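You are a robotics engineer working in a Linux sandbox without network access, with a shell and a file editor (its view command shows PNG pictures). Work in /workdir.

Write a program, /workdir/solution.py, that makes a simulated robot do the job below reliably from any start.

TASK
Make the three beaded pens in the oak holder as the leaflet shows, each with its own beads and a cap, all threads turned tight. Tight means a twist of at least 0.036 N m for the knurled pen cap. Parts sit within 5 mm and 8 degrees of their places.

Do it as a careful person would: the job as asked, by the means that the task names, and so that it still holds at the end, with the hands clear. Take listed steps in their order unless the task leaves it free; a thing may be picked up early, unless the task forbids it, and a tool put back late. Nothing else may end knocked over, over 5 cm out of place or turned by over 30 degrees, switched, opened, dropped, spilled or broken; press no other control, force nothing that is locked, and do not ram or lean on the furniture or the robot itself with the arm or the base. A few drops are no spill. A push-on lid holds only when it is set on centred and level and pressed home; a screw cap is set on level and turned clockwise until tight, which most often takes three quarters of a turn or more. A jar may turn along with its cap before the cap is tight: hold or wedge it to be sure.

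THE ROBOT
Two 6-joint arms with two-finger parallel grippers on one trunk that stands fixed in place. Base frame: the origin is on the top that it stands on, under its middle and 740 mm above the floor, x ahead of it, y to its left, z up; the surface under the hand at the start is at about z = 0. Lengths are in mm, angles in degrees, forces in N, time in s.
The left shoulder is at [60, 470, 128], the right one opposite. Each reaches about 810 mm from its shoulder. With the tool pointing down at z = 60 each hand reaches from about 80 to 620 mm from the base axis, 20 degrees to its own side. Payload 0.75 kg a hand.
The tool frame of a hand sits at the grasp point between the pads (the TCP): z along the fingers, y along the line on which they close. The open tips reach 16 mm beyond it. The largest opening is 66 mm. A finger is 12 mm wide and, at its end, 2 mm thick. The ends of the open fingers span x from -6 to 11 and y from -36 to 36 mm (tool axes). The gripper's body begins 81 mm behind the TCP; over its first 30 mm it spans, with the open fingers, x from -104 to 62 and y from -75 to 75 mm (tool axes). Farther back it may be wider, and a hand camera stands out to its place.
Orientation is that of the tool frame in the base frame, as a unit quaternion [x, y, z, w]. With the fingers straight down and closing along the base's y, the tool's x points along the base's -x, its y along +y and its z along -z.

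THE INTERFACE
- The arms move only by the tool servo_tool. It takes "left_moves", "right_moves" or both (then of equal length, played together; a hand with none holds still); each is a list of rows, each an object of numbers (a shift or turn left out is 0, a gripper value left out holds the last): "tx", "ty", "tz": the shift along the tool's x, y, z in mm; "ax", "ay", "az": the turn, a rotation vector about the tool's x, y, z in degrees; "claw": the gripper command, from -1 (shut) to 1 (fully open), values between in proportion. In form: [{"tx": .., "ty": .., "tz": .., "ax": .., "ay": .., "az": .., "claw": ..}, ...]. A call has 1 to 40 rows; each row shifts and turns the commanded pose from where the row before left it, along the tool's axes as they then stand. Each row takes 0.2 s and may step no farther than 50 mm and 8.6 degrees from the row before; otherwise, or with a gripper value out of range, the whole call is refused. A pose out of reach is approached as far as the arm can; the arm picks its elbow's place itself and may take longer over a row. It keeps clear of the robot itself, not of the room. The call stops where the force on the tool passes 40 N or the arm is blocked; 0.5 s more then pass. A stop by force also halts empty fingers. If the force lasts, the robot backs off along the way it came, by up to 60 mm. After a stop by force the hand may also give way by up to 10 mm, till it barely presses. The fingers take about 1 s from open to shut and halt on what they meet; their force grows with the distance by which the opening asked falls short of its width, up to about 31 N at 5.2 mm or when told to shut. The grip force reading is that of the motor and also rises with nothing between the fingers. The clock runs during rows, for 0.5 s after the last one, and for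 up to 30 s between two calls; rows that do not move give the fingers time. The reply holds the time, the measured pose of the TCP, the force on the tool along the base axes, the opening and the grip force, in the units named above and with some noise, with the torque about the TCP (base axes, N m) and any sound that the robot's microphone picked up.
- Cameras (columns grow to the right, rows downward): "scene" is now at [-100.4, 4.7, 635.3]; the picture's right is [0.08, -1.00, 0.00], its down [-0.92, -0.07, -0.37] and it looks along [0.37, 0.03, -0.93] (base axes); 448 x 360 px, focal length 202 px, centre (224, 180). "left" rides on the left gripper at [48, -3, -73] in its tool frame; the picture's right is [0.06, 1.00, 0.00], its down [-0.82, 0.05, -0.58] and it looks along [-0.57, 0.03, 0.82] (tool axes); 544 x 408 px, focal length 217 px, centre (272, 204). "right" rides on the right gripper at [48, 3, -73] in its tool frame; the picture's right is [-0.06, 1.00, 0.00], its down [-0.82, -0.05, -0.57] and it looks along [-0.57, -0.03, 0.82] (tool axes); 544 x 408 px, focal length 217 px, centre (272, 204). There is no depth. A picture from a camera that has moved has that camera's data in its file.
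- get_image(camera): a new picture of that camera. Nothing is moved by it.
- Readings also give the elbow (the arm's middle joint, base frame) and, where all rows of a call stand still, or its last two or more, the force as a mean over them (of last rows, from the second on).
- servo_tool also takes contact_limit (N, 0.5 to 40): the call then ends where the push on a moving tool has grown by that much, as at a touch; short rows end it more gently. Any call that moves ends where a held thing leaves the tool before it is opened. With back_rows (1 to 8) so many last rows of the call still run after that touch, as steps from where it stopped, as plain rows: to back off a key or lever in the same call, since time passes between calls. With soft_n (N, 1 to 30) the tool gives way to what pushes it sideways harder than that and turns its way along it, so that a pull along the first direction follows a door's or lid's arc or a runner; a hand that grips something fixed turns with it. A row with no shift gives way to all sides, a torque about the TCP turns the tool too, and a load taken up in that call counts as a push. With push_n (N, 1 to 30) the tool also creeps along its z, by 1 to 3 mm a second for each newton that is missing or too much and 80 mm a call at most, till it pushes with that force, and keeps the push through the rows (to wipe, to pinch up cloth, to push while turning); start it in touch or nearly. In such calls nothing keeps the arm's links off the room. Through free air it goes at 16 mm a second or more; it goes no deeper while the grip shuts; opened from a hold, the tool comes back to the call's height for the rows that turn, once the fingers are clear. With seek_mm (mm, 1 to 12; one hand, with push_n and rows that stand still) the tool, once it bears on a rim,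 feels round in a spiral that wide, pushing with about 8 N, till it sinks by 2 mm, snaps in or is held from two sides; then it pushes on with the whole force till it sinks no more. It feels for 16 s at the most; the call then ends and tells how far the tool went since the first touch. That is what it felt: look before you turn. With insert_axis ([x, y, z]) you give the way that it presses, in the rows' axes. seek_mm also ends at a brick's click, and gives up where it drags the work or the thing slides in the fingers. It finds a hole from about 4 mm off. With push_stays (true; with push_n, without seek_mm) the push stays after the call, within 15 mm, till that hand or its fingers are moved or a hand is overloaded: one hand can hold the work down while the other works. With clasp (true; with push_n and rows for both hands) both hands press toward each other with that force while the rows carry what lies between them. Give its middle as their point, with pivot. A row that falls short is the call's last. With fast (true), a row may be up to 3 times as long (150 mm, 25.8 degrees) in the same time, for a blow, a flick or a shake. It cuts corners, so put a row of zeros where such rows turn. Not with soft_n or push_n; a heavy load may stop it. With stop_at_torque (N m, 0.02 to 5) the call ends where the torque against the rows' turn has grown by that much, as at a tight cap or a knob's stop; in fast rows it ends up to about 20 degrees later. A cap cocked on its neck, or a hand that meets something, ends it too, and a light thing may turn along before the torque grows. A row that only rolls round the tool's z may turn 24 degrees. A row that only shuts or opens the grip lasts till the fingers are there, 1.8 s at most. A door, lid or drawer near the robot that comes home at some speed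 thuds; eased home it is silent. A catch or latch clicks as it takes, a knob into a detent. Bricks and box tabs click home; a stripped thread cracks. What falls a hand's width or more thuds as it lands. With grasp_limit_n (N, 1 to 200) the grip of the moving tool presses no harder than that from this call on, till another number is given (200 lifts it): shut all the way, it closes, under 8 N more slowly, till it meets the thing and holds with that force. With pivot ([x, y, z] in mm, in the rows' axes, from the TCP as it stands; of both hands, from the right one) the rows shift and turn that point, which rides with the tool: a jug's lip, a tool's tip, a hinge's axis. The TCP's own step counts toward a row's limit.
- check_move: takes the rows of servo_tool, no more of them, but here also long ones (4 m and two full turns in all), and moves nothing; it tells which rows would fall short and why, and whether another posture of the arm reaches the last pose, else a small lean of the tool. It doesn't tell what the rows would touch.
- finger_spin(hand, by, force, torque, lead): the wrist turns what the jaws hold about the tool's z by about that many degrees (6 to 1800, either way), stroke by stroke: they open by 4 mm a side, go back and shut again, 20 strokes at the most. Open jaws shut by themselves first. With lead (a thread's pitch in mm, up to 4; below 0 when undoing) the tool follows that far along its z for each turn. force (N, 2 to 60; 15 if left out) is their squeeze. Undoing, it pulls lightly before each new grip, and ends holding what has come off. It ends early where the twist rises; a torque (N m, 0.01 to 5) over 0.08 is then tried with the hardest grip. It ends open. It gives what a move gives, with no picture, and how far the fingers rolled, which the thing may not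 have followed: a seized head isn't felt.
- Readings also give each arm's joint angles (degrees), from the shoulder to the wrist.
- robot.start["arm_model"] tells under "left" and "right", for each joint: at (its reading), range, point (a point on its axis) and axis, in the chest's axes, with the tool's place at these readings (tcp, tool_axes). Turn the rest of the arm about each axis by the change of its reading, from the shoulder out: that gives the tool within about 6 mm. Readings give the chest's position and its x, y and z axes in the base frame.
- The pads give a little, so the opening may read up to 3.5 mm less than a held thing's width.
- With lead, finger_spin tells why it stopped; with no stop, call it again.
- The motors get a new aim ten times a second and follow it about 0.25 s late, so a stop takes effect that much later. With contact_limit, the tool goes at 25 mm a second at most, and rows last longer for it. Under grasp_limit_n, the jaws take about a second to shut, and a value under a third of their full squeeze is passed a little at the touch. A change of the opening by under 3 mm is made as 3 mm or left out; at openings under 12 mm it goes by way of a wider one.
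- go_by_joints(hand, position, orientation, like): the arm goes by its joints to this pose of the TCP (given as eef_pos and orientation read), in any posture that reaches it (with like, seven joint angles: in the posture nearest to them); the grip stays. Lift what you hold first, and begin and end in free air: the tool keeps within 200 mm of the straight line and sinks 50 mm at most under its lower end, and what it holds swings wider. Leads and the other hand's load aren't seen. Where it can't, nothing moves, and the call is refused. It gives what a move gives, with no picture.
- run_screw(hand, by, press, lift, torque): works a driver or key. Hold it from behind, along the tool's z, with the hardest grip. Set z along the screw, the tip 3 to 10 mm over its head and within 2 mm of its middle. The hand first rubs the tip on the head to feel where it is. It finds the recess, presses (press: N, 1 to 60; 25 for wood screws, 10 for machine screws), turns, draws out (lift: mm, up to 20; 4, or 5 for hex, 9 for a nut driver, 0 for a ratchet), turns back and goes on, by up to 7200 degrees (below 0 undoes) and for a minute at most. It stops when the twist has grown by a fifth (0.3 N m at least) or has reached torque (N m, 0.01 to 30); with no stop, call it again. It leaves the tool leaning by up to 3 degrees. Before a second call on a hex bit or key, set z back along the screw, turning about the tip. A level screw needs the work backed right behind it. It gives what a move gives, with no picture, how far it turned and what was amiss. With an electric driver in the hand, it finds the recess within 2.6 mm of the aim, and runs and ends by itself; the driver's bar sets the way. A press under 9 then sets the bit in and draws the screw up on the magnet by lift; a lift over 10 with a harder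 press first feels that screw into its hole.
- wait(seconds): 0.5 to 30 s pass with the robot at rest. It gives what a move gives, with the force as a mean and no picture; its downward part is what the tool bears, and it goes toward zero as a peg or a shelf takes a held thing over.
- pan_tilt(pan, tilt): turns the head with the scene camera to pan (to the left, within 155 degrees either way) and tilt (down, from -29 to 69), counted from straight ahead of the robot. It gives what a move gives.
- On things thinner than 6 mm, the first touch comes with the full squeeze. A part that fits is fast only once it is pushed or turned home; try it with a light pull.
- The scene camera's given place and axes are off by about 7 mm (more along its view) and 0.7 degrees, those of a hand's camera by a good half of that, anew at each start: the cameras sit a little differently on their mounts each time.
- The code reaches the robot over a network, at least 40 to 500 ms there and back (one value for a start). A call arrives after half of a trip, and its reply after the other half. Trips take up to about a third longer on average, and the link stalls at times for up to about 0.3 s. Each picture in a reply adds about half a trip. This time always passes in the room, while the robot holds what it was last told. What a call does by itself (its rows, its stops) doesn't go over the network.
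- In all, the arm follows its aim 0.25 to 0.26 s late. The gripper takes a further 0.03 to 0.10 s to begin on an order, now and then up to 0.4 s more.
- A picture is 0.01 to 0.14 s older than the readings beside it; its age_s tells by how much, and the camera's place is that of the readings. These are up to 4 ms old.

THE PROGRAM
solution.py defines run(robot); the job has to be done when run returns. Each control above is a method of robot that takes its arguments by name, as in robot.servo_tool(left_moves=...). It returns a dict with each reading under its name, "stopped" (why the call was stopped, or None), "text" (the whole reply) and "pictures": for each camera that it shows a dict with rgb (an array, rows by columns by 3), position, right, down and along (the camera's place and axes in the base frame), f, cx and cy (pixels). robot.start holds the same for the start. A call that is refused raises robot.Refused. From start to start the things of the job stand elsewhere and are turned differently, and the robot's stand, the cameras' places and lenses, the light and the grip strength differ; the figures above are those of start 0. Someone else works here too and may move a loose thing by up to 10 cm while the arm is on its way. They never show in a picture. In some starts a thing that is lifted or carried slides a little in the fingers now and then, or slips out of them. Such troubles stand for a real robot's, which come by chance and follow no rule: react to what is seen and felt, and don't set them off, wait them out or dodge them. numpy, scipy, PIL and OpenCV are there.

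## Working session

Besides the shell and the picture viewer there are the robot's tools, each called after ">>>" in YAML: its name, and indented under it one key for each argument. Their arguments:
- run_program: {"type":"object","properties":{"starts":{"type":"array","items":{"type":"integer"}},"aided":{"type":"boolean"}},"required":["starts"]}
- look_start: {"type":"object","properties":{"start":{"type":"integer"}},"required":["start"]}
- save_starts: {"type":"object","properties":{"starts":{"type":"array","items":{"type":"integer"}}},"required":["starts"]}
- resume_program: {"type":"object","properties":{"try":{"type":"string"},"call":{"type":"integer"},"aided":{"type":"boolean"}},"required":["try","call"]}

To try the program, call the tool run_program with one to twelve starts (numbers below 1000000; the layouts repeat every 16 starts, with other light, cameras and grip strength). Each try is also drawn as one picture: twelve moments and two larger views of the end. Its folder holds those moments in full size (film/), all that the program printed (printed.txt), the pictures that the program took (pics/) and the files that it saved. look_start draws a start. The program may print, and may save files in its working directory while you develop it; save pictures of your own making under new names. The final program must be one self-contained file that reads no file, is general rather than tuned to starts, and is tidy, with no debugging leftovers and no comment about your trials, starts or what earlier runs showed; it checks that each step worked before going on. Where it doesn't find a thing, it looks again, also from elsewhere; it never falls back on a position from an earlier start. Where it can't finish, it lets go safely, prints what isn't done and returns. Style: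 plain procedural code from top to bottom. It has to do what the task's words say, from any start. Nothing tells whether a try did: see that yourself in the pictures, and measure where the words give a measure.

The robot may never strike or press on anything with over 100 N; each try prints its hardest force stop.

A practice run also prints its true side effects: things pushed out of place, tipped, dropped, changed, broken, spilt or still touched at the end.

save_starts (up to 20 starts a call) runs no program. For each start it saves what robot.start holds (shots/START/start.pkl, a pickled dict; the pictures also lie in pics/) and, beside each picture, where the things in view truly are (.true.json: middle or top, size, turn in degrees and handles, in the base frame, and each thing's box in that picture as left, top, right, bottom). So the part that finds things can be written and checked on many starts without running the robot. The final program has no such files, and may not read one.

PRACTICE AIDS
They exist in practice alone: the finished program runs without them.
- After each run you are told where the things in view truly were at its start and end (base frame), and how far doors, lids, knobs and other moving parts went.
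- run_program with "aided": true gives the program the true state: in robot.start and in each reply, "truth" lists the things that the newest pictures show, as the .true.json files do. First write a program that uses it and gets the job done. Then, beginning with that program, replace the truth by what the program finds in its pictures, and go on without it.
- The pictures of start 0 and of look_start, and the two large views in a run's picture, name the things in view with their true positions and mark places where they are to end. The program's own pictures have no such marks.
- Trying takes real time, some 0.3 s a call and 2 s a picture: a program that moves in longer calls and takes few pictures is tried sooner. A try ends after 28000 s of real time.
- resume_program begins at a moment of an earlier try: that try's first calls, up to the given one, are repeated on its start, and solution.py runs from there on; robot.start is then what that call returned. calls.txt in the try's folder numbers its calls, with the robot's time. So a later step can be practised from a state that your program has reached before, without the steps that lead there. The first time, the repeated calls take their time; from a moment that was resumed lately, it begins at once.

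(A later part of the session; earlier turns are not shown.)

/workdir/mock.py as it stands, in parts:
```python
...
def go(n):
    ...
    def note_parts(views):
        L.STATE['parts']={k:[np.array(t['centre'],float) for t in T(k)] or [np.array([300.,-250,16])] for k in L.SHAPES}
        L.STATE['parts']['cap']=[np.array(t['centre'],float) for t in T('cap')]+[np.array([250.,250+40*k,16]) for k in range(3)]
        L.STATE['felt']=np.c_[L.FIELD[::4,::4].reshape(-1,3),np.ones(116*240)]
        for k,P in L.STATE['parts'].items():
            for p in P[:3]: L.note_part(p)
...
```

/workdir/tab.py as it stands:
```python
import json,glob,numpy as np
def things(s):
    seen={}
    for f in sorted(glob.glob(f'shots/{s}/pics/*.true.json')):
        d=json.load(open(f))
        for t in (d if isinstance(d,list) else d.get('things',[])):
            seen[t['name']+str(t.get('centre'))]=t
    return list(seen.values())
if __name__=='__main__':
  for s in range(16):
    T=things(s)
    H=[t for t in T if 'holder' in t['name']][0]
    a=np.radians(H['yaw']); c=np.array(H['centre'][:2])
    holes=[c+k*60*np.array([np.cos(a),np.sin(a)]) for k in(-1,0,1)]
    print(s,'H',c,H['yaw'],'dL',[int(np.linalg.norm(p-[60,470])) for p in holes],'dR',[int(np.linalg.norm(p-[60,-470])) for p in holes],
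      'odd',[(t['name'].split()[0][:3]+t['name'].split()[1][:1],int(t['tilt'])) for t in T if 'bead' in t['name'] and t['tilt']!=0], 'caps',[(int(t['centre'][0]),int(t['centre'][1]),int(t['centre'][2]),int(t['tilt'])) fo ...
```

```bash
cd /workdir && sed -n 1,460p solution.py
```

```text
"""Make the three beaded pens of the leaflet.

Both hand cameras are first calibrated on the oak holder, and the table is surveyed. Then the leaflet's steps follow: the pens
go into the holder, the beads go on layer by layer, and one hand turns each cap tight while the other holds the pen. Every
step is checked by a look, and done again after a new survey if it has failed. Lengths are in mm, angles in degrees.
"""

import cv2
import numpy as np
from scipy import ndimage
from scipy.optimize import least_squares
from scipy.spatial.transform import Rotation

# The leaflet's pens from left to right, seen from the holder's red stripe, each with its beads from the bottom up.
DESIGN = dict(pink=('purple', 'white', 'orange'), teal=('yellow', 'red', 'black'), purple=('green', 'pink', 'blue'))


# ---------------------------------------------------------------- geometry

UP = np.array([0., 0, 1])
YAWS = np.arange(0, 360, 10)


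class Trouble(Exception):
    """A step did not work."""


class NoWay(Trouble):
    """The hand has no room for a step."""


def carefully(step, *arguments):
    """Do a step. Where it fails, say so and return None."""
    try:
        return step(*arguments)
    except Trouble as trouble:
        print(trouble)


def turn(vector):
    return Rotation.from_rotvec(vector, degrees=True).as_matrix()


def turn_of(matrix):
    return Rotation.from_matrix(matrix).as_rotvec(degrees=True)


def rot_x(angle):
    c, s = np.cos(np.radians(angle)), np.sin(np.radians(angle))
    return np.array([[1, 0, 0], [0, c, -s], [0, s, c]])


def rot_y(angle):
    c, s = np.cos(np.radians(angle)), np.sin(np.radians(angle))
    return np.array([[c, 0, s], [0, 1, 0], [-s, 0, c]])


def rot_z(angle):
    c, s = np.cos(np.radians(angle)), np.sin(np.radians(angle))
    return np.array([[c, -s, 0], [s, c, 0], [0, 0, 1]])


def level(angle):
    """The level unit vector with this heading."""
    return rot_z(angle)[:, 0]


def norm(v):
    return np.linalg.norm(v, axis=-1)


def unit(v):
    return v / np.maximum(norm(v), 1e-9)[..., None]


def heading(v):
    return np.degrees(np.arctan2(v[1], v[0]))


def wrap(angle):
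    return (angle + 180) % 360 - 180


def grid(*ranges):
    """All combinations of the given values, one to a row."""
    return np.stack(np.meshgrid(*ranges, indexing='ij'), -1).reshape(-1, len(ranges)).astype(float)


def grip_axes(yaw, lean=0., roll=0.):
    """Fingers down, the camera's side towards the heading yaw, the tips leaning that way, and all rolled to the side."""
    return rot_z(yaw) @ rot_x(roll) @ rot_y(-lean) @ np.diag([1., -1, -1])


# ---------------------------------------------------------------- the arms

HANDS = ('left', 'right')
SIDE = {'left': 1, 'right': -1}
SHOULDER = {hand: np.array([60., 470 * SIDE[hand], 128]) for hand in HANDS}
LOWEST = np.array([-150., -95, 24, -160, 15, -166])
HIGHEST = np.array([150., 75, 165, 160, 120, 166])
FRICTION = np.array([.26, .57, .42, .15, .16, .3])  # degrees by which a moving joint trails its aim
LEAST_RUN_UP = np.array([.7, -1.6, -1.2, 0, 0, 0])  # degrees that surely get the arm's joints moving
STATE = {}


def outward(hand, place):
    return heading(place[:2] - SHOULDER[hand][:2])


def forward(hand, q):
    """Pose of the tool at the joint angles q."""
    s = -SIDE[hand]
    axes = rot_z(s * q[0]) @ rot_y(q[1])
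    place = SHOULDER[hand] + axes @ [60, 0, 300]
    axes = axes @ rot_y(q[2])
    place = place + axes[:, 2] * 300
    axes = axes @ rot_z(s * q[3]) @ rot_y(q[4]) @ rot_z(s * q[5])
    return place + axes[:, 2] * 200, axes


def inverse(hand, place, axes):
    """Joint angles for a pose of the tool; beyond reach, those of the stretched arm."""
    s = -SIDE[hand]
    wrist = place - axes[:, 2] * 200 - SHOULDER[hand]
    span, upper, bend = norm(wrist), np.hypot(60, 300), heading([300, 60])
    elbow = np.degrees(np.arccos(np.clip((span ** 2 - upper ** 2 - 300 ** 2) / (600 * upper), -1, 1)))
    lift = np.degrees(np.arccos(np.clip((span ** 2 + upper ** 2 - 300 ** 2) / (2 * upper * span), -1, 1)))
    q1, q2 = heading([wrist[2], norm(wrist[:2])]) - lift - bend, elbow + bend
    m = (rot_z(heading(wrist)) @ rot_y(q1 + q2)).T @ axes
    q3, q4, q5 = heading(m[:, 2]), np.degrees(np.arccos(np.clip(m[2, 2], -1, 1))), heading([-m[2, 0], m[2, 1]])
    return np.array([s * heading(wrist), q1, q2, s * q3, q4, s * q5])


def joints_for(hand, place, axes):
    """The joint readings at which the tool truly has this pose."""
    return inverse(hand, place - STATE[hand]['shift'], axes) - STATE[hand]['zero']


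def true_pose(hand, q):
    place, axes = forward(hand, q + STATE[hand]['zero'])
    return place + STATE[hand]['shift'], axes


def leeway(q):
    """Degrees left to the nearest joint limit, or until the elbow stands out too far to the side."""
    elbow = -306 * np.sin(np.radians(q[1] + 11)) * np.sin(np.radians(q[0]))
    return min((q - LOWEST).min(), (HIGHEST - q).min(), (55 - elbow) / 5)


def read_pose(hand):
    reply = STATE['reply']
    return np.array(reply[hand + '_eef_pos'], float), Rotation.from_quat(reply[hand + '_orientation']).as_matrix()


def read_joints(hand):
    return inverse(hand, *read_pose(hand))


def pose(hand):
    return true_pose(hand, read_joints(hand))


def opening(hand):
    return STATE['reply'][hand + '_opening']


def order(control, **arguments):
    """Call one of the robot's controls, and keep its reply."""
    try:
        STATE['reply'] = getattr(STATE['robot'], control)(**arguments)
    except STATE['robot'].Refused as refusal:
        raise Trouble('%s was refused: %s' % (control, refusal))
    return STATE['reply']


def reset_aim(hand, aim):
    """Give the arm a known aim, from which later rows count."""
    place, axes = forward(hand, aim)
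    order('go_by_joints', hand=hand, position=place.tolist(), orientation=Rotation.from_matrix(axes).as_quat().tolist(),
          like=list(STATE['reply'][hand + '_joint angles']))
    STATE[hand]['aim'] = aim


def follow(hand, aims, width=None):
    """Send the arm's aim along a list of joint angles. The robot takes rows in tenths, so they are added up as such."""
    rows, (place, axes) = [], forward(hand, STATE[hand]['aim'])
    for next_place, next_axes in (forward(hand, q) for q in aims):
        for parts in range(int(max(norm(next_place - place) / 48, norm(turn_of(axes.T @ next_axes)) / 8.3)) + 1, 0, -1):
            step = (np.r_[axes.T @ (next_place - place), turn_of(axes.T @ next_axes)] / parts).round(1)
            rows.append(dict(zip(('tx', 'ty', 'tz', 'ax', 'ay', 'az'), step.tolist())))
            place, axes = place + axes @ step[:3], axes @ turn(step[3:])
    if width is not None:
        rows[0]['claw'] = float(np.clip(width / 33 - 1, -1, 1))
    for first in range(0, len(rows), 40):
        reply = order('servo_tool', **{hand + '_moves': rows[first:first + 40]})
        if reply['stopped'] or 'out of reach' in reply['text']:
            STATE[hand]['aim'] = read_joints(hand)
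            reset_aim(hand, read_joints(hand) + sag(hand, read_joints(hand)))
            raise Trouble('the %s arm was stopped: %s' % (hand, reply['stopped'] or 'out of reach'))
    STATE[hand]['aim'] = inverse(hand, place, axes)


def sag(hand, q):
    """By how much the aim has to lead the joints to carry the arm's weight."""
    return STATE[hand]['sag'] - [0, np.sin(np.radians(q[1] + 11)), 0, 0, 0, 0]


def drive(hand, path, width=None):
    """Move the joints along a path. The aim leads them by what weight and friction take."""
    aims, way, last = [], np.zeros(6), read_joints(hand)
    for q in path:
        way, last = np.clip(way + (q - last) / .2, -1, 1), q
        aims.append(q + sag(hand, q) + FRICTION * way)
    follow(hand, aims, width)


def set_jaws(hand, width):
    """Open or shut the fingers with the arm at rest."""
    drive(hand, [read_joints(hand)] * 4, width)


def arrive(hand, goal, run_up, tolerance, rounds=1):
    """Come to joint angles precisely: always by the same run-up, the aim leading by what the joints mostly trailed."""
    run_up = np.where(np.abs(run_up) < np.abs(LEAST_RUN_UP), LEAST_RUN_UP, run_up)
    trail = FRICTION * np.clip(run_up / .4, -1, 1)
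    aim, leads, held_up = goal + sag(hand, goal) - trail, [], 0
    for count in range(1, 17):
        top = aim + run_up + trail
        back = STATE[hand]['aim'] if leads else top
        follow(hand, [(back + top) / 2, top, top] + [top + (aim - top) * t for t in (.35, .7, 1)])
        leads.append(aim - read_joints(hand))
        aim, miss = goal + np.median(leads[-8:], 0), pose(hand)[0] - true_pose(hand, goal)[0]
        held_up = held_up + 1 if miss[2] > 3.5 else 0
        close = norm(miss[:2]) < tolerance * (1 + count / 10) and abs(miss[2]) < min(1 + count / 2, 3)
        if close and count >= rounds or held_up > 4:
            break
    if norm(miss) > 3.5:
        raise NoWay('the %s hand does not get to its place' % hand)
    return aim


def straight(hand, start, end, step):
    """Joint angles along the straight way of the tool between two sets of joint angles."""
    (p0, r0), (p1, r1) = forward(hand, start), forward(hand, end)
    swing = turn_of(r0.T @ r1)
    count = int(max(norm(p1 - p0) / step, norm(swing) / 7)) + 1
    return [inverse(hand, p0 + (p1 - p0) * t, r0 @ turn(swing * t)) for t in np.arange(1, count + 1) / count]


def by_joints(hand, start, end, bow=0):
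    """Joint angles along the way on which all joints turn evenly, with a soft start and end. The waist may bow out on it."""
    def at(t):
        return start + (end - start) * t - [bow * np.sin(np.pi * t), 0, 0, 0, 0, 0]
    poses = [forward(hand, at(t)) for t in np.linspace(0, 1, 9)]
    pace = max(max(norm(b[0] - a[0]) / 28, norm(turn_of(a[1].T @ b[1])) / 5.6) for a, b in zip(poses, poses[1:]))
    return [at(t - np.sin(2 * np.pi * t) / (5 * np.pi)) for t in np.linspace(0, 1, int(8 * pace) + 3)[1:]]


def upward(hand, q, height):
    """Joint angles from q up to a height: straight, or where the joints don't allow that, by one joint alone."""
    path = [q]
    for _ in range(25):
        place, axes = true_pose(hand, path[-1])
        step = min(20, height - place[2])
        if step < 1:
            break
        turned = np.degrees(step / max(norm(place[:2] - SHOULDER[hand][:2]), 300)) * np.eye(6)
        options = [joints_for(hand, place + step * UP, axes), path[-1] - turned[1], path[-1] - 2 * turned[2]]
        options = [q for q in options if leeway(q) > min(0, leeway(path[-1])) - .01 and np.abs(q - path[-1]).max() < 15]
        path += options[:1]
    return path


def begin(robot):
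    """Start from a known aim of both arms, with nothing measured yet."""
    STATE.update(robot=robot, reply=robot.start, blocks={}, parts={}, failed=[], done={}, busy=None,
                 strokes={colour: [] for colour in DESIGN}, chance=np.random.default_rng(0))
    for hand in HANDS:
        STATE[hand] = dict(zero=np.zeros(6), shift=np.zeros(3), sag=np.array([0, -.2, -.4, 0, -.2, 0]),
                           load=np.zeros((0, 3)), origin=None, pins=np.zeros((0, 3)))
    for hand in HANDS:
        place, axes = read_pose(hand)
        reset_aim(hand, inverse(hand, place + 20 * UP, axes))


# ---------------------------------------------------------------- keeping clear

BODY = np.r_[grid(np.linspace(-30, 25, 4), np.linspace(-75, 75, 11), [-81, -111]),
             grid([45, 62], [-12, 12], [-74, -92]),
             grid([-55, -70, -86], [-30, -10, 10, 30], [-95]), grid([-104], [-30, -10, 10, 30], [-112, -131, -150]),
             grid([-80, -45, 35], [-35, 0, 35], [-140, -170]), grid([-45, 45], [-45, 0, 45], [-200])]
LEAFLET = 470  # it leans back from somewhere beyond this line
BOARDS = ('left board', 'right board')
FLOORS = BOARDS + ('pen block', 'holder')


def outline(hand, width):
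    """Points all over a hand and what it holds, in the tool's frame."""
    back, across, outer, side = grid([0, 8, 16, 26, 36, 48, 64, 80], [0, .5, 1], [0, 1], [-1, 1]).T
    x = -1 - .35 * back + across * (9.7 + .7 * back)
    y = width / 2 + outer * (2 + .4 * np.minimum(back, 50))
    return np.r_[np.c_[x, y * side, 16 - back], BODY, STATE[hand]['load']]


def block(name, place, top, radius=0., half=(0., 0.), yaw=0.):
    """Note an upright box with rounded corners as being in the way."""
    STATE['blocks'][name] = (place[0], place[1], np.radians(yaw), half[0], half[1], radius, top)


def note_hand(hand, q):
    """Note a hand as being in the way of the other one."""
    place, axes = true_pose(hand, q)
    for k, point in enumerate(place + outline(hand, 10)[::2] @ axes.T):
        block(('hand', k), point, point[2], 10)


def unnote_hand():
    STATE['blocks'] = {name: box for name, box in STATE['blocks'].items() if name[0] != 'hand'}


def gaps(points, names):
    """The distance of each point from each of some noted boxes."""
    x, y, z = points.T[:, :, None]
    bx, by, yaw, length, breadth, radius, top = np.array([STATE['blocks'][name] for name in names]).T
    along = np.abs((x - bx) * np.cos(yaw) + (y - by) * np.sin(yaw)) - length
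    across = np.abs((y - by) * np.cos(yaw) - (x - bx) * np.sin(yaw)) - breadth
    beside = np.hypot(np.maximum(along, 0), np.maximum(across, 0)) + np.minimum(np.maximum(along, across), 0) - radius
    return np.maximum(beside, z - top)


def floor(place):
    """The height and the name of what a part at a place lies on."""
    floors = [(box[-1], name) for name, box in STATE['blocks'].items() if name in FLOORS and box[-1] < place[2] + 8]
    return max([(top, name) for top, name in floors if gaps(place[None] * [1, 1, 0], [name]).min() < 6] + [(0, 'table')])


def clearances(hand, path, width, spare=()):
    """How near the hand comes, on a path of joint angles, to each noted box, the table, the walls and the leaflet."""
    shape = outline(hand, width)
    points = np.array([place + shape @ axes.T for place, axes in (true_pose(hand, q) for q in path)])
    x, y, z = points.transpose(2, 0, 1)
    room = [z[:, shape[:, 2] < -25].min() - 8, 590 - np.abs(y).max(), (LEAFLET + z / 2 - x).min()]
    return np.r_[gaps(points.reshape(-1, 3), [name for name in STATE['blocks'] if name not in spare]).min(0), room]


def travel(hand, goal, width=None, spare=()):
    """Go to the joint angles goal: up as far as need be, across, and down."""
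    start, jaws = read_joints(hand), max(opening(hand), width or 0)
    wanted = np.minimum(clearances(hand, [start, goal], jaws, spare), 18) - 2
    far = norm(forward(hand, goal)[0] - forward(hand, start)[0]) > 60 or np.abs(goal - start).max() > 20
    routes = []
    for bow, height in grid([0, 12, 25, 40], [0, 60, 110, 180, 215, 250, 290]):
        up, down = upward(hand, start, height), upward(hand, goal, height)[::-1]
        across = by_joints(hand, up[-1], down[0], bow)
        lowest = min(true_pose(hand, q)[0][2] for q in across)
        route = up[1:] + across + down[1:]
        room = (clearances(hand, route, jaws, spare) - wanted).min()
        routes.append((min(room, lowest - 52 * far, 0), -len(routes), route))
        if routes[-1][0] == 0:
            break
    drive(hand, max(routes)[2], width)
    if (np.abs(goal - read_joints(hand)) > [1, 2, 3, 2, 2, 2]).any():
        reset_aim(hand, STATE[hand]['aim'])
    STATE[hand]['sag'] = STATE[hand]['sag'] + np.clip(goal - read_joints(hand), -.5, .5) / 3


def viewpoint(hand, target, axes, spot):
    """Joint angles at which the target is at a given spot of the tool's frame."""
    return joints_for(hand, target - axes @ spot, axes)


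def any_yaw(lean, roll=0.):
    """Options of the hand's axes all round, with no drawback."""
    return [(0, grip_axes(yaw, lean, roll)) for yaw in YAWS]


def choose(hand, target, spots, options, width, spare=(), least=1):
    """Of (drawback, axes) options, the best axes with which the target can be at each of some spots of the tool's frame."""
    best, chosen, now = -np.inf, None, read_joints(hand)
    for drawback, axes in options:
        postures = [viewpoint(hand, target, axes, spot) for spot in spots]
        slack = min(map(leeway, postures))
        if slack > 2.5 and np.ptp(postures, axis=0).max() < 60:
            *gap, leaflet = clearances(hand, postures, width, spare)
            room = min(*gap, leaflet + max(0, target[0] + 25 - LEAFLET - target[2] / 2))
            score = min(room, 16) + min(leaflet, 0) / 3 + min(slack, 15) / 3 - np.abs(postures[0] - now).max() / 100
            score += STATE['chance'].random() - drawback
            if room > least and score > best:
                best, chosen = score, axes
    if chosen is None:
        raise NoWay('the %s hand has no way to %s' % (hand, np.round(target)))
    return chosen


def park(hand, width=None):
    """Bring a hand out of the other's way, high in front of its shoulder."""
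    travel(hand, joints_for(hand, SHOULDER[hand] + [270, -35 * SIDE[hand], 140], grip_axes(180)), width)
    if STATE['busy'] == hand:
        STATE['busy'] = None


def use(hand):
    """Make way for a hand, and rid its aim of any drift."""
    if STATE['busy'] not in (None, hand):
        park(STATE['busy'])
    carefully(reset_aim, hand, STATE[hand]['aim'])
    STATE['busy'] = hand
    return hand


# ---------------------------------------------------------------- pictures

def mount(side):
    """Nominal place and axes (right, down, along) of a hand's camera in the tool's frame."""
    axes = [[.059 * side, -.8168, -.5738], [.9983, .0484 * side, .034 * side], [0, -.575, .8182]]
    return np.array([47.75, -2.9 * side, -73.4]), Rotation.from_matrix(axes).as_matrix()


MOUNT = {hand: mount(SIDE[hand]) for hand in HANDS}
TIP_FAR, TIP_NEAR = np.array([-1.08, -.07, 15.1]), np.array([8.63, .38, 16.64])  # corners of a finger's end
EDGE_FAR, EDGE_NEAR = np.array([-.373, .106, -1]), np.array([.188, .476, -1])  # its edges from there on


def take(camera):
    """A new picture, with the camera's pose as the robot gives it."""
    reply = STATE['robot'].get_image(camera=camera)
    return as_view(camera, reply['pictures'][camera])


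def as_view(camera, picture):
    """A picture in the form used here. That of a hand's camera also holds the hand's last readings."""
    axes = Rotation.from_matrix(np.transpose([picture['right'], picture['down'], picture['along']])).as_matrix()
    view = dict(image=picture['rgb'].astype(np.float32), place=np.array(picture['position'], float), axes=axes,
                focus=picture['f'], centre=np.array([picture['cx'], picture['cy']]) - .5)
    if camera in HANDS:
        view.update(hand=camera, reading=read_pose(camera), opening=opening(camera))
    return view


def fit_given_place(views):
    """The offsets, in the base frame and in the tool's, at which a camera's given place lies from the tool's reading."""
    rows = np.concatenate([np.c_[np.eye(3), view['reading'][1]] for view in views])
    offsets = np.concatenate([view['place'] - view['reading'][0] for view in views])
    nominal = np.r_[0, 0, 0, MOUNT[views[0]['hand']][0]]
    return least_squares(lambda given: rows @ given - offsets, nominal, loss='soft_l1', f_scale=.3).x


def placed(view):
    """The view with the pose that its camera truly had. Its given pose tells what the joints read at that moment."""
    hand, arm = view['hand'], STATE[view['hand']]
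    axes = view['axes'] @ MOUNT[hand][1].T
    place, axes = true_pose(hand, inverse(hand, view['place'] - np.c_[np.eye(3), axes] @ arm['given'], axes))
    return dict(view, place=place + axes @ arm['eye'], axes=axes @ arm['eye_axes'])


def in_tool(view):
    """The view with its camera's pose in the tool's frame."""
    return dict(view, place=STATE[view['hand']]['eye'], axes=STATE[view['hand']]['eye_axes'])
```

```bash
cd /workdir && sed -i 's/np.ones(116\*240)/np.ones(128*240)/' mock.py && grep -nE "464|116|FIELD" solution.py; python mock.py 3 2>&1 | tail -5; cmp solution.py tmp/final_049.py
```

```text
810:FIELD = grid(np.arange(-80, 560, 1.25), np.arange(-600, 600, 1.25), [12]).reshape(512, 960, 3)
1046:    STATE['pens'], field = {}, FIELD[::2, ::2] + 48 * UP
1062:    field, (total, counts) = FIELD - 4 * UP, np.zeros((2, *FIELD.shape[:2]), np.float32)
1119:    field = FIELD + HOLDER_TOP * UP * (gaps(FIELD.reshape(-1, 3), solid).min(1) < -2).reshape(*FIELD.shape[:2], 1)
1121:    STATE.update(parts={}, felt=np.c_[FIELD[::4, ::4].reshape(-1, 3), maps.pop('felt')[::4, ::4].ravel()])
All three pens are beaded, and their caps are tight.
3 time 1656 {'pink': 3, 'teal': 3, 'purple': 3}
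```

```bash
cd /workdir && sed -n 800,1180p solution.py
```

```text
# ---------------------------------------------------------------- beads and caps

LEAN = 29  # of a hand whose camera is straight above what it holds
HELD = np.array([3., 0, 10])  # where the middle of a bead or cap is held, in the tool's frame
HUES = dict(purple=271, pink=334, red=1, orange=23, brown=22, yellow=49, green=121, blue=226, teal=172)
SHAPES = dict(purple='round', pink='round', black='round', brown='round', white='cube', yellow='cube', blue='cube',
              orange='faceted', red='faceted', green='faceted', cap='cap')
LOOK_ALIKE = dict(white='cap', cap='white')
FIELD = grid(np.arange(-80, 560, 1.25), np.arange(-600, 600, 1.25), [12]).reshape(512, 960, 3)


def rings(profile, count, turned=0):
    """Corners of a body with count sides, from the (radius, height) pairs of its profile."""
    return np.array([radius * level(turned + angle) + height * UP
                     for radius, height in profile for angle in np.arange(count) * 360 / count])


CORNERS = dict(round=rings([(np.sqrt(81 - z * z), z) for z in (-8, -6, -3, 0, 3, 6, 8)], 20),
               cube=np.concatenate([grid(*np.roll([[-8, 8], [-7, 7], [-7, 7]], k, 0)) for k in range(3)]),
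               faceted=rings([(6.5, -8), (10, -3.7), (10, 3.7), (6.5, 8)], 6, 30),
               cap=rings([(7, -8), (7, 2), (6.2, 4), (4.7, 6), (2, 7.7)], 20))
LYING = rot_y(90)
RESTING = dict(round=[np.eye(3)],
               cube=[rot_z(yaw) for yaw in range(0, 90, 9)],
               faceted=[rot_z(yaw) for yaw in range(0, 60, 10)] + [rot_z(yaw) @ LYING for yaw in range(0, 180, 10)],
               cap=[np.eye(3)] + [rot_z(yaw) @ LYING for yaw in range(0, 360, 12)])


def ramp(values, low, high):
    return np.clip((values - low) / (high - low), 0, 1)


def likeness(colours, kind):
    """How well colours fit a kind of part, from zero to one."""
    flat = cv2.cvtColor(colours.reshape(-1, 1, 3).astype(np.float32), cv2.COLOR_RGB2HSV)
    hue, saturation, value = np.moveaxis(flat.reshape(colours.shape), -1, 0)
    if kind not in HUES:
        bright = dict(white=ramp(value, .3, .5), cap=ramp(value, .12, .3), black=ramp(value, .36, .24))[kind]
        return bright * ramp(saturation * value / (value + .15), .24, .12)
    strong = dict(orange=ramp(saturation, .57, .67), brown=ramp(saturation, .67, .6) * ramp(value, .75, .62)).get(kind, 1)
    width = 24 if kind in ('green', 'blue', 'purple', 'teal') else 15
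    return ramp(np.abs(wrap(hue - HUES[kind])), width, 7) * ramp(saturation, .22, .36) * strong


def changes(image, blur):
    """How fast the colours change from pixel to pixel, as a tensor: xx, xy and yy."""
    soft = cv2.GaussianBlur(np.log(image + .12), (0, 0), blur)
    dx, dy = (cv2.Sobel(soft, cv2.CV_32F, *way) / 8 for way in ((1, 0), (0, 1)))
    return np.dstack([(dx * dx).mean(2), (dx * dy).mean(2), (dy * dy).mean(2)])


def edge_strength(tensor, normal):
    """By how much the colours change faster along a normal than across it."""
    x, y = normal[..., 0], normal[..., 1]
    along = tensor[..., 0] * x * x + 2 * tensor[..., 1] * x * y + tensor[..., 2] * y * y
    across = tensor[..., 0] + tensor[..., 2] - along
    return np.maximum(np.sqrt(np.abs(along)) - np.sqrt(np.abs(across)) / 2, 0)


def disc(inner, outer):
    """A kernel that takes the mean over a ring of the table's map."""
    radius = norm(grid(np.arange(-14, 15), np.arange(-14, 15))).reshape(29, 29) * 1.25
    kernel = ((radius >= inner) & (radius <= outer)).astype(np.float32)
    return kernel / kernel.sum()


def seen_steeply(view, field):
    """Which places of the field a view sees from well above."""
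    return norm(field - view['place']) < 1.45 * view['place'][2]


def chart(views, field):
    """Maps of how much each place of the field looks like each kind of part, and like bare felt."""
    counts = np.zeros(field.shape[:2], np.float32)
    maps = {kind: counts.copy() for kind in (*SHAPES, 'felt')}
    for view in views:
        seen = seen_steeply(view, field)
        area = ndimage.find_objects(seen.astype(int))[0]
        pixels = project(view, field[area])
        flat, free = sample(view['image'], pixels), sample(view['free'], pixels)
        tensor, sides = changes(flat, .7), []
        for angle in np.arange(16) * 22.5:
            normal = level(angle)[:2].astype(np.float32)
            strength = edge_strength(tensor, normal)
            shifts = [np.c_[np.eye(2), -normal * radius / 1.25] for radius in (6.8, 8, 9.2, 10.5)]
            sides.append(np.max([cv2.warpAffine(strength, shift, free.shape[::-1]) for shift in shifts], 0))
        outlined = np.sort(sides, 0)[:8].mean(0)
        weight = (ndimage.minimum_filter(free, 17, mode='constant') > .99) * seen[area]
        counts[area] += weight
        grey = ramp(flat.max(2), .65, .55) * ramp(np.ptp(flat, axis=2), .15, .1)
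        maps['felt'][area] += cv2.filter2D(grey, -1, disc(0, 17)) ** 4 * weight
        for kind in SHAPES:
            like = likeness(flat, kind)
            score = cv2.filter2D(like, -1, disc(2.5, 6.5))
            if kind in HUES:
                score = score - 2 * cv2.filter2D(like, -1, disc(14, 17))
            else:
                score = score ** 3 * np.sqrt(outlined / .1).clip(0, 1.3)
            maps[kind][area] += cv2.dilate(score.clip(0), np.ones((3, 3))) * weight
    return {kind: cv2.GaussianBlur(maps[kind] / (counts + .25), (0, 0), 1.5) for kind in maps}


def silhouette(view, corners, centre):
    """Pixels round a convex body, counted from that of its centre, and the outward normals there."""
    hull = cv2.convexHull((project(view, centre + corners) - project(view, centre)).astype(np.float32))[:, 0]
    sides = np.roll(hull, -1, 0) - hull
    ends = np.cumsum(norm(sides))
    marks = (np.arange(36) + .5) / 36 * ends[-1]
    k = np.searchsorted(ends, marks)
    return hull[k] + sides[k] * (1 - (ends[k] - marks) / norm(sides[k]))[:, None], unit(sides[k, ::-1] * [1, -1])


def lit(view):
    """Zero where the picture is much darker than round about, as in a part's shadow, else one."""
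    value = view['image'].max(2)
    around = cv2.medianBlur((170 * value).clip(0, 255).astype(np.uint8), 61).astype(np.float32) / 170
    return ramp(value / (around + .01), .5, .75)


def outline_shows(values, normals):
    """How clearly an outline shows at each of its points, from the changes of colour there."""
    return np.sqrt(edge_strength(values, normals).clip(0, .16) / .1)


def upright(kind):
    """The turns in which a part can stand."""
    return [axes for axes in RESTING[SHAPES[kind]] if axes[2, 2] > .9]


def fit_part(views, kind, near, span, heights, turns=None):
    """The pose near a place in which a part's outline and colour fit the pictures best. A pale part's shadow is left out."""
    layers = [np.dstack([changes(view['image'], .9), view['free']]) for view in views]
    likes = [likeness(view['image'], kind) for view in views]
    trusts = [lit(view) if kind in LOOK_ALIKE else np.ones_like(view['free']) for view in views]
    corners = CORNERS[SHAPES[kind]]

    def best_of(centres, turns):
        found = []
        for axes in turns:
            clear, trusted, colour, shown = np.zeros((4, len(centres)))
            for view, layer, like, trust in zip(views, layers, likes, trusts):
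                rim, normals = silhouette(view, corners @ axes.T, centres.mean(0))
                middles = project(view, centres)[:, None]
                values = sample(layer, middles + rim)
                shows = outline_shows(values, normals) * values[..., 3]
                clear += shows.sum(1)
                trusted += (shows * sample(trust, middles + .8 * rim)).sum(1)
                shown += values[..., 3].sum(1)
                colour += sample(like, middles + .7 * rim[::2]).mean(1) / len(views)
            shown = np.maximum(shown, 20 * len(views))
            score = trusted / shown + colour
            k = score.argmax()
            found.append(dict(kind=kind, centre=centres[k], axes=axes, clear=clear[k] / shown[k], score=score[k]))
        return max(found, key=lambda fit: fit['score'])

    steps = np.arange(-span, span + .1, 1)
    part = best_of(grid(near[0] + steps, near[1] + steps, heights), turns or RESTING[SHAPES[kind]])
    for step in (.5, .2, .1):
        steps = np.arange(-2, 3) * step
        part = best_of(part['centre'] + grid(steps, steps, 2 * steps if len(heights) > 1 else [0]),
                       [rot_z(6 * yaw) @ part['axes'] for yaw in steps])
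    centre, body = part['centre'], corners @ part['axes'].T
    inside = [sample(like, project(view, centre) + .8 * silhouette(view, body, centre)[0]) for view, like in zip(views, likes)]
    return dict(part, colour=np.percentile(inside, 25 if kind == 'cap' else 60))


def fit_cap(views, near, heights):
    """The pose of a cap near a place. It glitters, unlike flat things, and if it lies, its knurl's lines show its axis."""
    steps = np.arange(-8, 8.1, .4)
    top = grid(steps, steps, [5]).reshape(41, 41, 3)
    standing = fit_part(views, 'cap', near, 9, heights, upright('cap'))
    tensors = [changes(sample(view['image'], project(view, standing['centre'] + top)), .5) for view in views]
    yy, xy, xx = np.mean(tensors, 0)[norm(top[..., :2]) < 6].mean(0)
    axis = heading([xx - yy, 2 * xy]) / 2 + 90
    lying = fit_part(views, 'cap', near, 9, heights, [rot_z(axis + yaw) @ LYING for yaw in (0, 180)])
    cap = lying if lying['score'] + np.hypot(xx - yy, 2 * xy) / (xx + yy) - .38 > standing['score'] else standing
    return dict(cap, clear=cap['clear'] + 3 * min(np.sqrt(xx + yy) - .05, .05))


def fits(part):
    """Whether a fitted part is really there."""
    return part['clear'] > .6 and part['colour'] > .5


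def find_hole(views, centre, ends):
    """Of the directions in which a bead's hole may end, the one at which a dark spot shows best, and its contrast."""
    across = unit(np.cross(ends, [.8, .6, .013]))
    ring = np.stack([across * c + np.cross(ends, across) * s for c, s, _ in map(level, range(0, 360, 45))], 1)
    total, weights = np.zeros((2, len(ends)))
    for view in views:
        value, toward = view['image'].max(2), unit(view['place'] - centre)
        facing = ends @ toward
        outer = ends * np.sign(facing)[:, None]
        inside = sample(value, project(view, centre + 7.3 * outer[:, None] + 1.1 * ring)).mean(1)
        around = np.percentile(sample(value, project(view, centre + 7.6 * outer[:, None] + 3.9 * ring)), 25, axis=1)
        weight = ramp(np.abs(facing), .35, .7)
        total, weights = total + weight * (around - inside) / (around + .04), weights + weight
    contrast = total / np.maximum(weights, .7)
    return ends[contrast.argmax()], contrast.max()


# ---------------------------------------------------------------- finding things

OUTLOOKS = np.array([[130, 170], [250, 150], [370, 150], [485, 150], [485, 380], [370, 380], [250, 380], [150, 300]])
REAR_OUTLOOKS = np.array([[20, 190], [-10, 270]])  # beside the head's pole, where a dropped part may roll
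PEN_GRIP, PEN_HALF = 82, 69  # the height of the middle of a pen in its block, and half its length
BOARD = (127.5, 107.5)  # from the middle of a felt board to that of its rim
PINS = grid([-70, 0, 70], [-83, -28, 28, 83], [0])  # from the middle of a board that has them
ROD_TIP, COLLAR = 143, 89  # heights on a pen in the holder


def nearer(place):
    return 'left' if place[1] > 0 else 'right'


def look_down(hand, target):
    """A picture of the table around a place, from high above."""
    options = [(8 * abs(level(yaw)[1]) + abs(lean - 12) / 3, grip_axes(yaw, lean))
               for yaw in YAWS for lean in (-20, -5, 12, 30)]
    return look_around(hand, target, [grid([8], [0], [205])], options, 66, least=10)


def barrel_shows(views, colour, places):
    """How well the barrel of an upright pen shows at each of some places."""
    total, seen = np.zeros((2, len(places)))
    for view in views:
        toward = unit((view['place'] - places) * [1, 1, 0])[:, None]
        barrel, across = places[:, None] + 3 * toward + np.arange(-9, 10, 6)[:, None] * UP, 12 * np.cross(UP, toward)
        like, free = likeness(view['image'], colour), sample(view['free'], project(view, barrel))
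        middle, left, right = (sample(like, project(view, barrel + side * across)) for side in (0, 1, -1))
        total, seen = total + ((middle - left - right) * free).mean(1), seen + free.mean(1)
    return total / (seen + .3)


def peaks(scores, field, spacing, least):
    """The places of a field with the highest scores near them, the best first."""
    found = (scores == cv2.dilate(scores, np.ones((spacing, spacing)))) & (scores > least) & (field[..., 0] < 540)
    places = field[found][np.argsort(-scores[found])]
    taken = [name for name in STATE['blocks'] if 'clutter' in name or 'foot' in name or 'pole' in name]
    return list(places[gaps(places, taken).min(1) > -8][:8])


def note_pens(views):
    """Note where the pens may stand that are not yet in the holder, and the block that they stand in."""
    STATE['pens'], field = {}, FIELD[::2, ::2] + 48 * UP
    for colour in DESIGN:
        if colour not in STATE['done']:
            STATE['blocks'].pop(colour + ' pen', None)
            scores = barrel_shows(views, colour, field.reshape(-1, 3)).reshape(field.shape[:2])
            scores = cv2.GaussianBlur(scores, (0, 0), 1)
            STATE['pens'][colour] = [place * [1, 1, 0] for place in peaks(scores, field, 21, .3)]
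            for place in STATE['pens'][colour][:1]:
                block(colour + ' pen', place, 151, 10)
    row = sorted((places[0] for places in STATE['pens'].values() if places), key=lambda place: place[1])
    if len(row) == len(DESIGN):
        block('pen block', (row[0] + row[-1]) / 2, 46, 5, (90, 15), heading(row[-1] - row[0]))


def note_board(hand, views):
    """Note the felt board on a hand's side, a little smaller than it is, from its thin wooden rim."""
    field, (total, counts) = FIELD - 4 * UP, np.zeros((2, *FIELD.shape[:2]), np.float32)
    for view in views:
        pixels = project(view, field)
        weight = sample(view['free'], pixels) * seen_steeply(view, field) * (view['hand'] == hand)
        total, counts = total + weight * sample(ramp(tints(view)[0], .1, .5), pixels), counts + weight
    wood, patch, found = total / (counts + .1), grid(*[np.arange(-130, 131) * 1.25] * 2, [0]), []
    for yaw in np.arange(-16, 16.1, .5):
        off_rim = np.abs((np.abs(patch @ rot_z(yaw))[:, :2] - BOARD).max(1)).reshape(261, 261)
        rim, beside = ramp(off_rim, 3.5, 1.5), (np.abs(off_rim - 8) < 2.5)
        scores = cv2.filter2D(wood, -1, rim / rim.sum() - beside / beside.sum(), borderType=cv2.BORDER_CONSTANT)
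        scores *= field[..., 1] * SIDE[hand] > 0
        found.append((scores.max(), yaw, *field.reshape(-1, 3)[scores.argmax()]))
    score, yaw, *place = max(found)
    if score > .3:
        block(hand + ' board', place, 8, 0, BOARD, yaw)
        STATE[hand]['pins'] = place + PINS @ rot_z(yaw).T


def pin_gaps(places):
    """How far each of some places is from the nearest one at which a board may have a pin."""
    pins = np.concatenate([STATE[hand]['pins'] for hand in HANDS])
    return norm(places[:, None, :2] - pins[:, :2]).min(1, initial=100)


def note_part(place):
    """A loose part is noted smaller than it is, so that the hand keeps off it where it can."""
    block(('part', *place[:2]), place, place[2] + 3, 3)


def unnote_parts(place, reach):
    """Forget the loose parts near a place."""
    STATE['blocks'] = {name: box for name, box in STATE['blocks'].items()
                       if name[0] != 'part' or norm(box[:2] - place[:2]) > reach}
    STATE['parts'] = {kind: [other for other in places if norm(other - place) > reach]
                      for kind, places in STATE['parts'].items()}


def free_place(hand):
    """Where a part can be put on the felt, with room all round. Off the boards, what looks like felt is a shadow."""
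    places, felt = STATE['felt'][:, :3] + 4 * UP, STATE['felt'][:, 3]
    boards = [name for name in STATE['blocks'] if name in BOARDS]
    if boards:
        felt = felt - 2 * (gaps(places - 50 * UP, boards).min(1) > -20)
    room = gaps(places * [1, 1, 0], [name for name in STATE['blocks'] if name not in BOARDS]).min(1)
    room = np.minimum(room, 60) + 2 * np.minimum(pin_gaps(places), 30)
    return places[np.argmax(room + 100 * felt - norm(places - [310, 260 * SIDE[hand], 16]) / 6)]


def failures(place):
    """The yaws of the hand with which grips have failed at a place."""
    return [yaw for other, yaw in STATE['failed'] if norm(other[:2] - place[:2]) < 12]


def note_parts(views):
    """Note the places where each kind of bead and the caps may lie, the likeliest first."""
    unnote_parts(UP, np.inf)
    solid = [name for name in STATE['blocks'] if name in ('holder', 'pen block')]
    field = FIELD + HOLDER_TOP * UP * (gaps(FIELD.reshape(-1, 3), solid).min(1) < -2).reshape(*FIELD.shape[:2], 1)
    maps = chart(views, field)
    STATE.update(parts={}, felt=np.c_[FIELD[::4, ::4].reshape(-1, 3), maps.pop('felt')[::4, ::4].ravel()])
    for kind, scores in maps.items():
        STATE['parts'][kind] = sorted(peaks(scores, field, 17, .25), key=lambda place: len(failures(place)))
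    for kind, places in STATE['parts'].items():
        for place in places[:3 if kind in ('cap', 'brown') else 1]:
            note_part(place)


def survey(outlooks):
    """Look over the table with both hands, each from above some places on its side, and note what is where."""
    block('the unknown', [300, 0], 150, 900)
    views = []
    for hand in HANDS:
        use(hand)
        for place in outlooks * [1, SIDE[hand]] + STATE['chance'].uniform(-20, 20, outlooks.shape):
            try:
                views += look_down(hand, np.r_[place, 0])
            except NoWay:
                continue
    del STATE['blocks']['the unknown']
    find_holder(use(nearer(STATE['holder'])))
    for hand in HANDS:
        note_board(hand, views)
    note_pens(views)
    note_parts(views)


# ---------------------------------------------------------------- taking and putting down

# What the opening reads with a proper hold of each shape.
WIDTHS = dict(round=(14.5, 19), cube=(13, 17.5), faceted=(14, 21), cap=(11, 14.4), pen=(7.3, 11.7), rough=(9, 24))
# Directions all over the upper half of a sphere.
ENDS = np.array([rot_z(yaw) @ rot_y(tilt)[:, 2] for tilt in range(0, 91, 5) for yaw in np.arange(0, 360, 300 / (tilt + .5))])


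def spot_at(lean, height, side=0., ahead=0.):
    """Where a thing is in the tool's frame before the hand has come down to it."""
    return HELD + grip_axes(0, lean).T @ [ahead, side, -height]


def least_lean(hand, target, leans):
    """The first of some leans with which the hand gets a little beyond a target."""
    beyond = target + 20 * level(outward(hand, target))
    for lean in leans:
        if sum(leeway(viewpoint(hand, beyond, grip_axes(yaw, lean), HELD)) > 4 for yaw in YAWS) > 2:
            break
    return lean


def rise(hand, height, width=None):
    """Go straight up by a height."""
    drive(hand, upward(hand, read_joints(hand), pose(hand)[0][2] + height), width)


def check_grip(hand, shape):
    """Make sure by the fingers' opening that they hold a thing of this shape."""
    if not WIDTHS[shape][0] < opening(hand) < WIDTHS[shape][1]:
        raise Trouble('the %s hand has no proper hold of its part' % hand)
```

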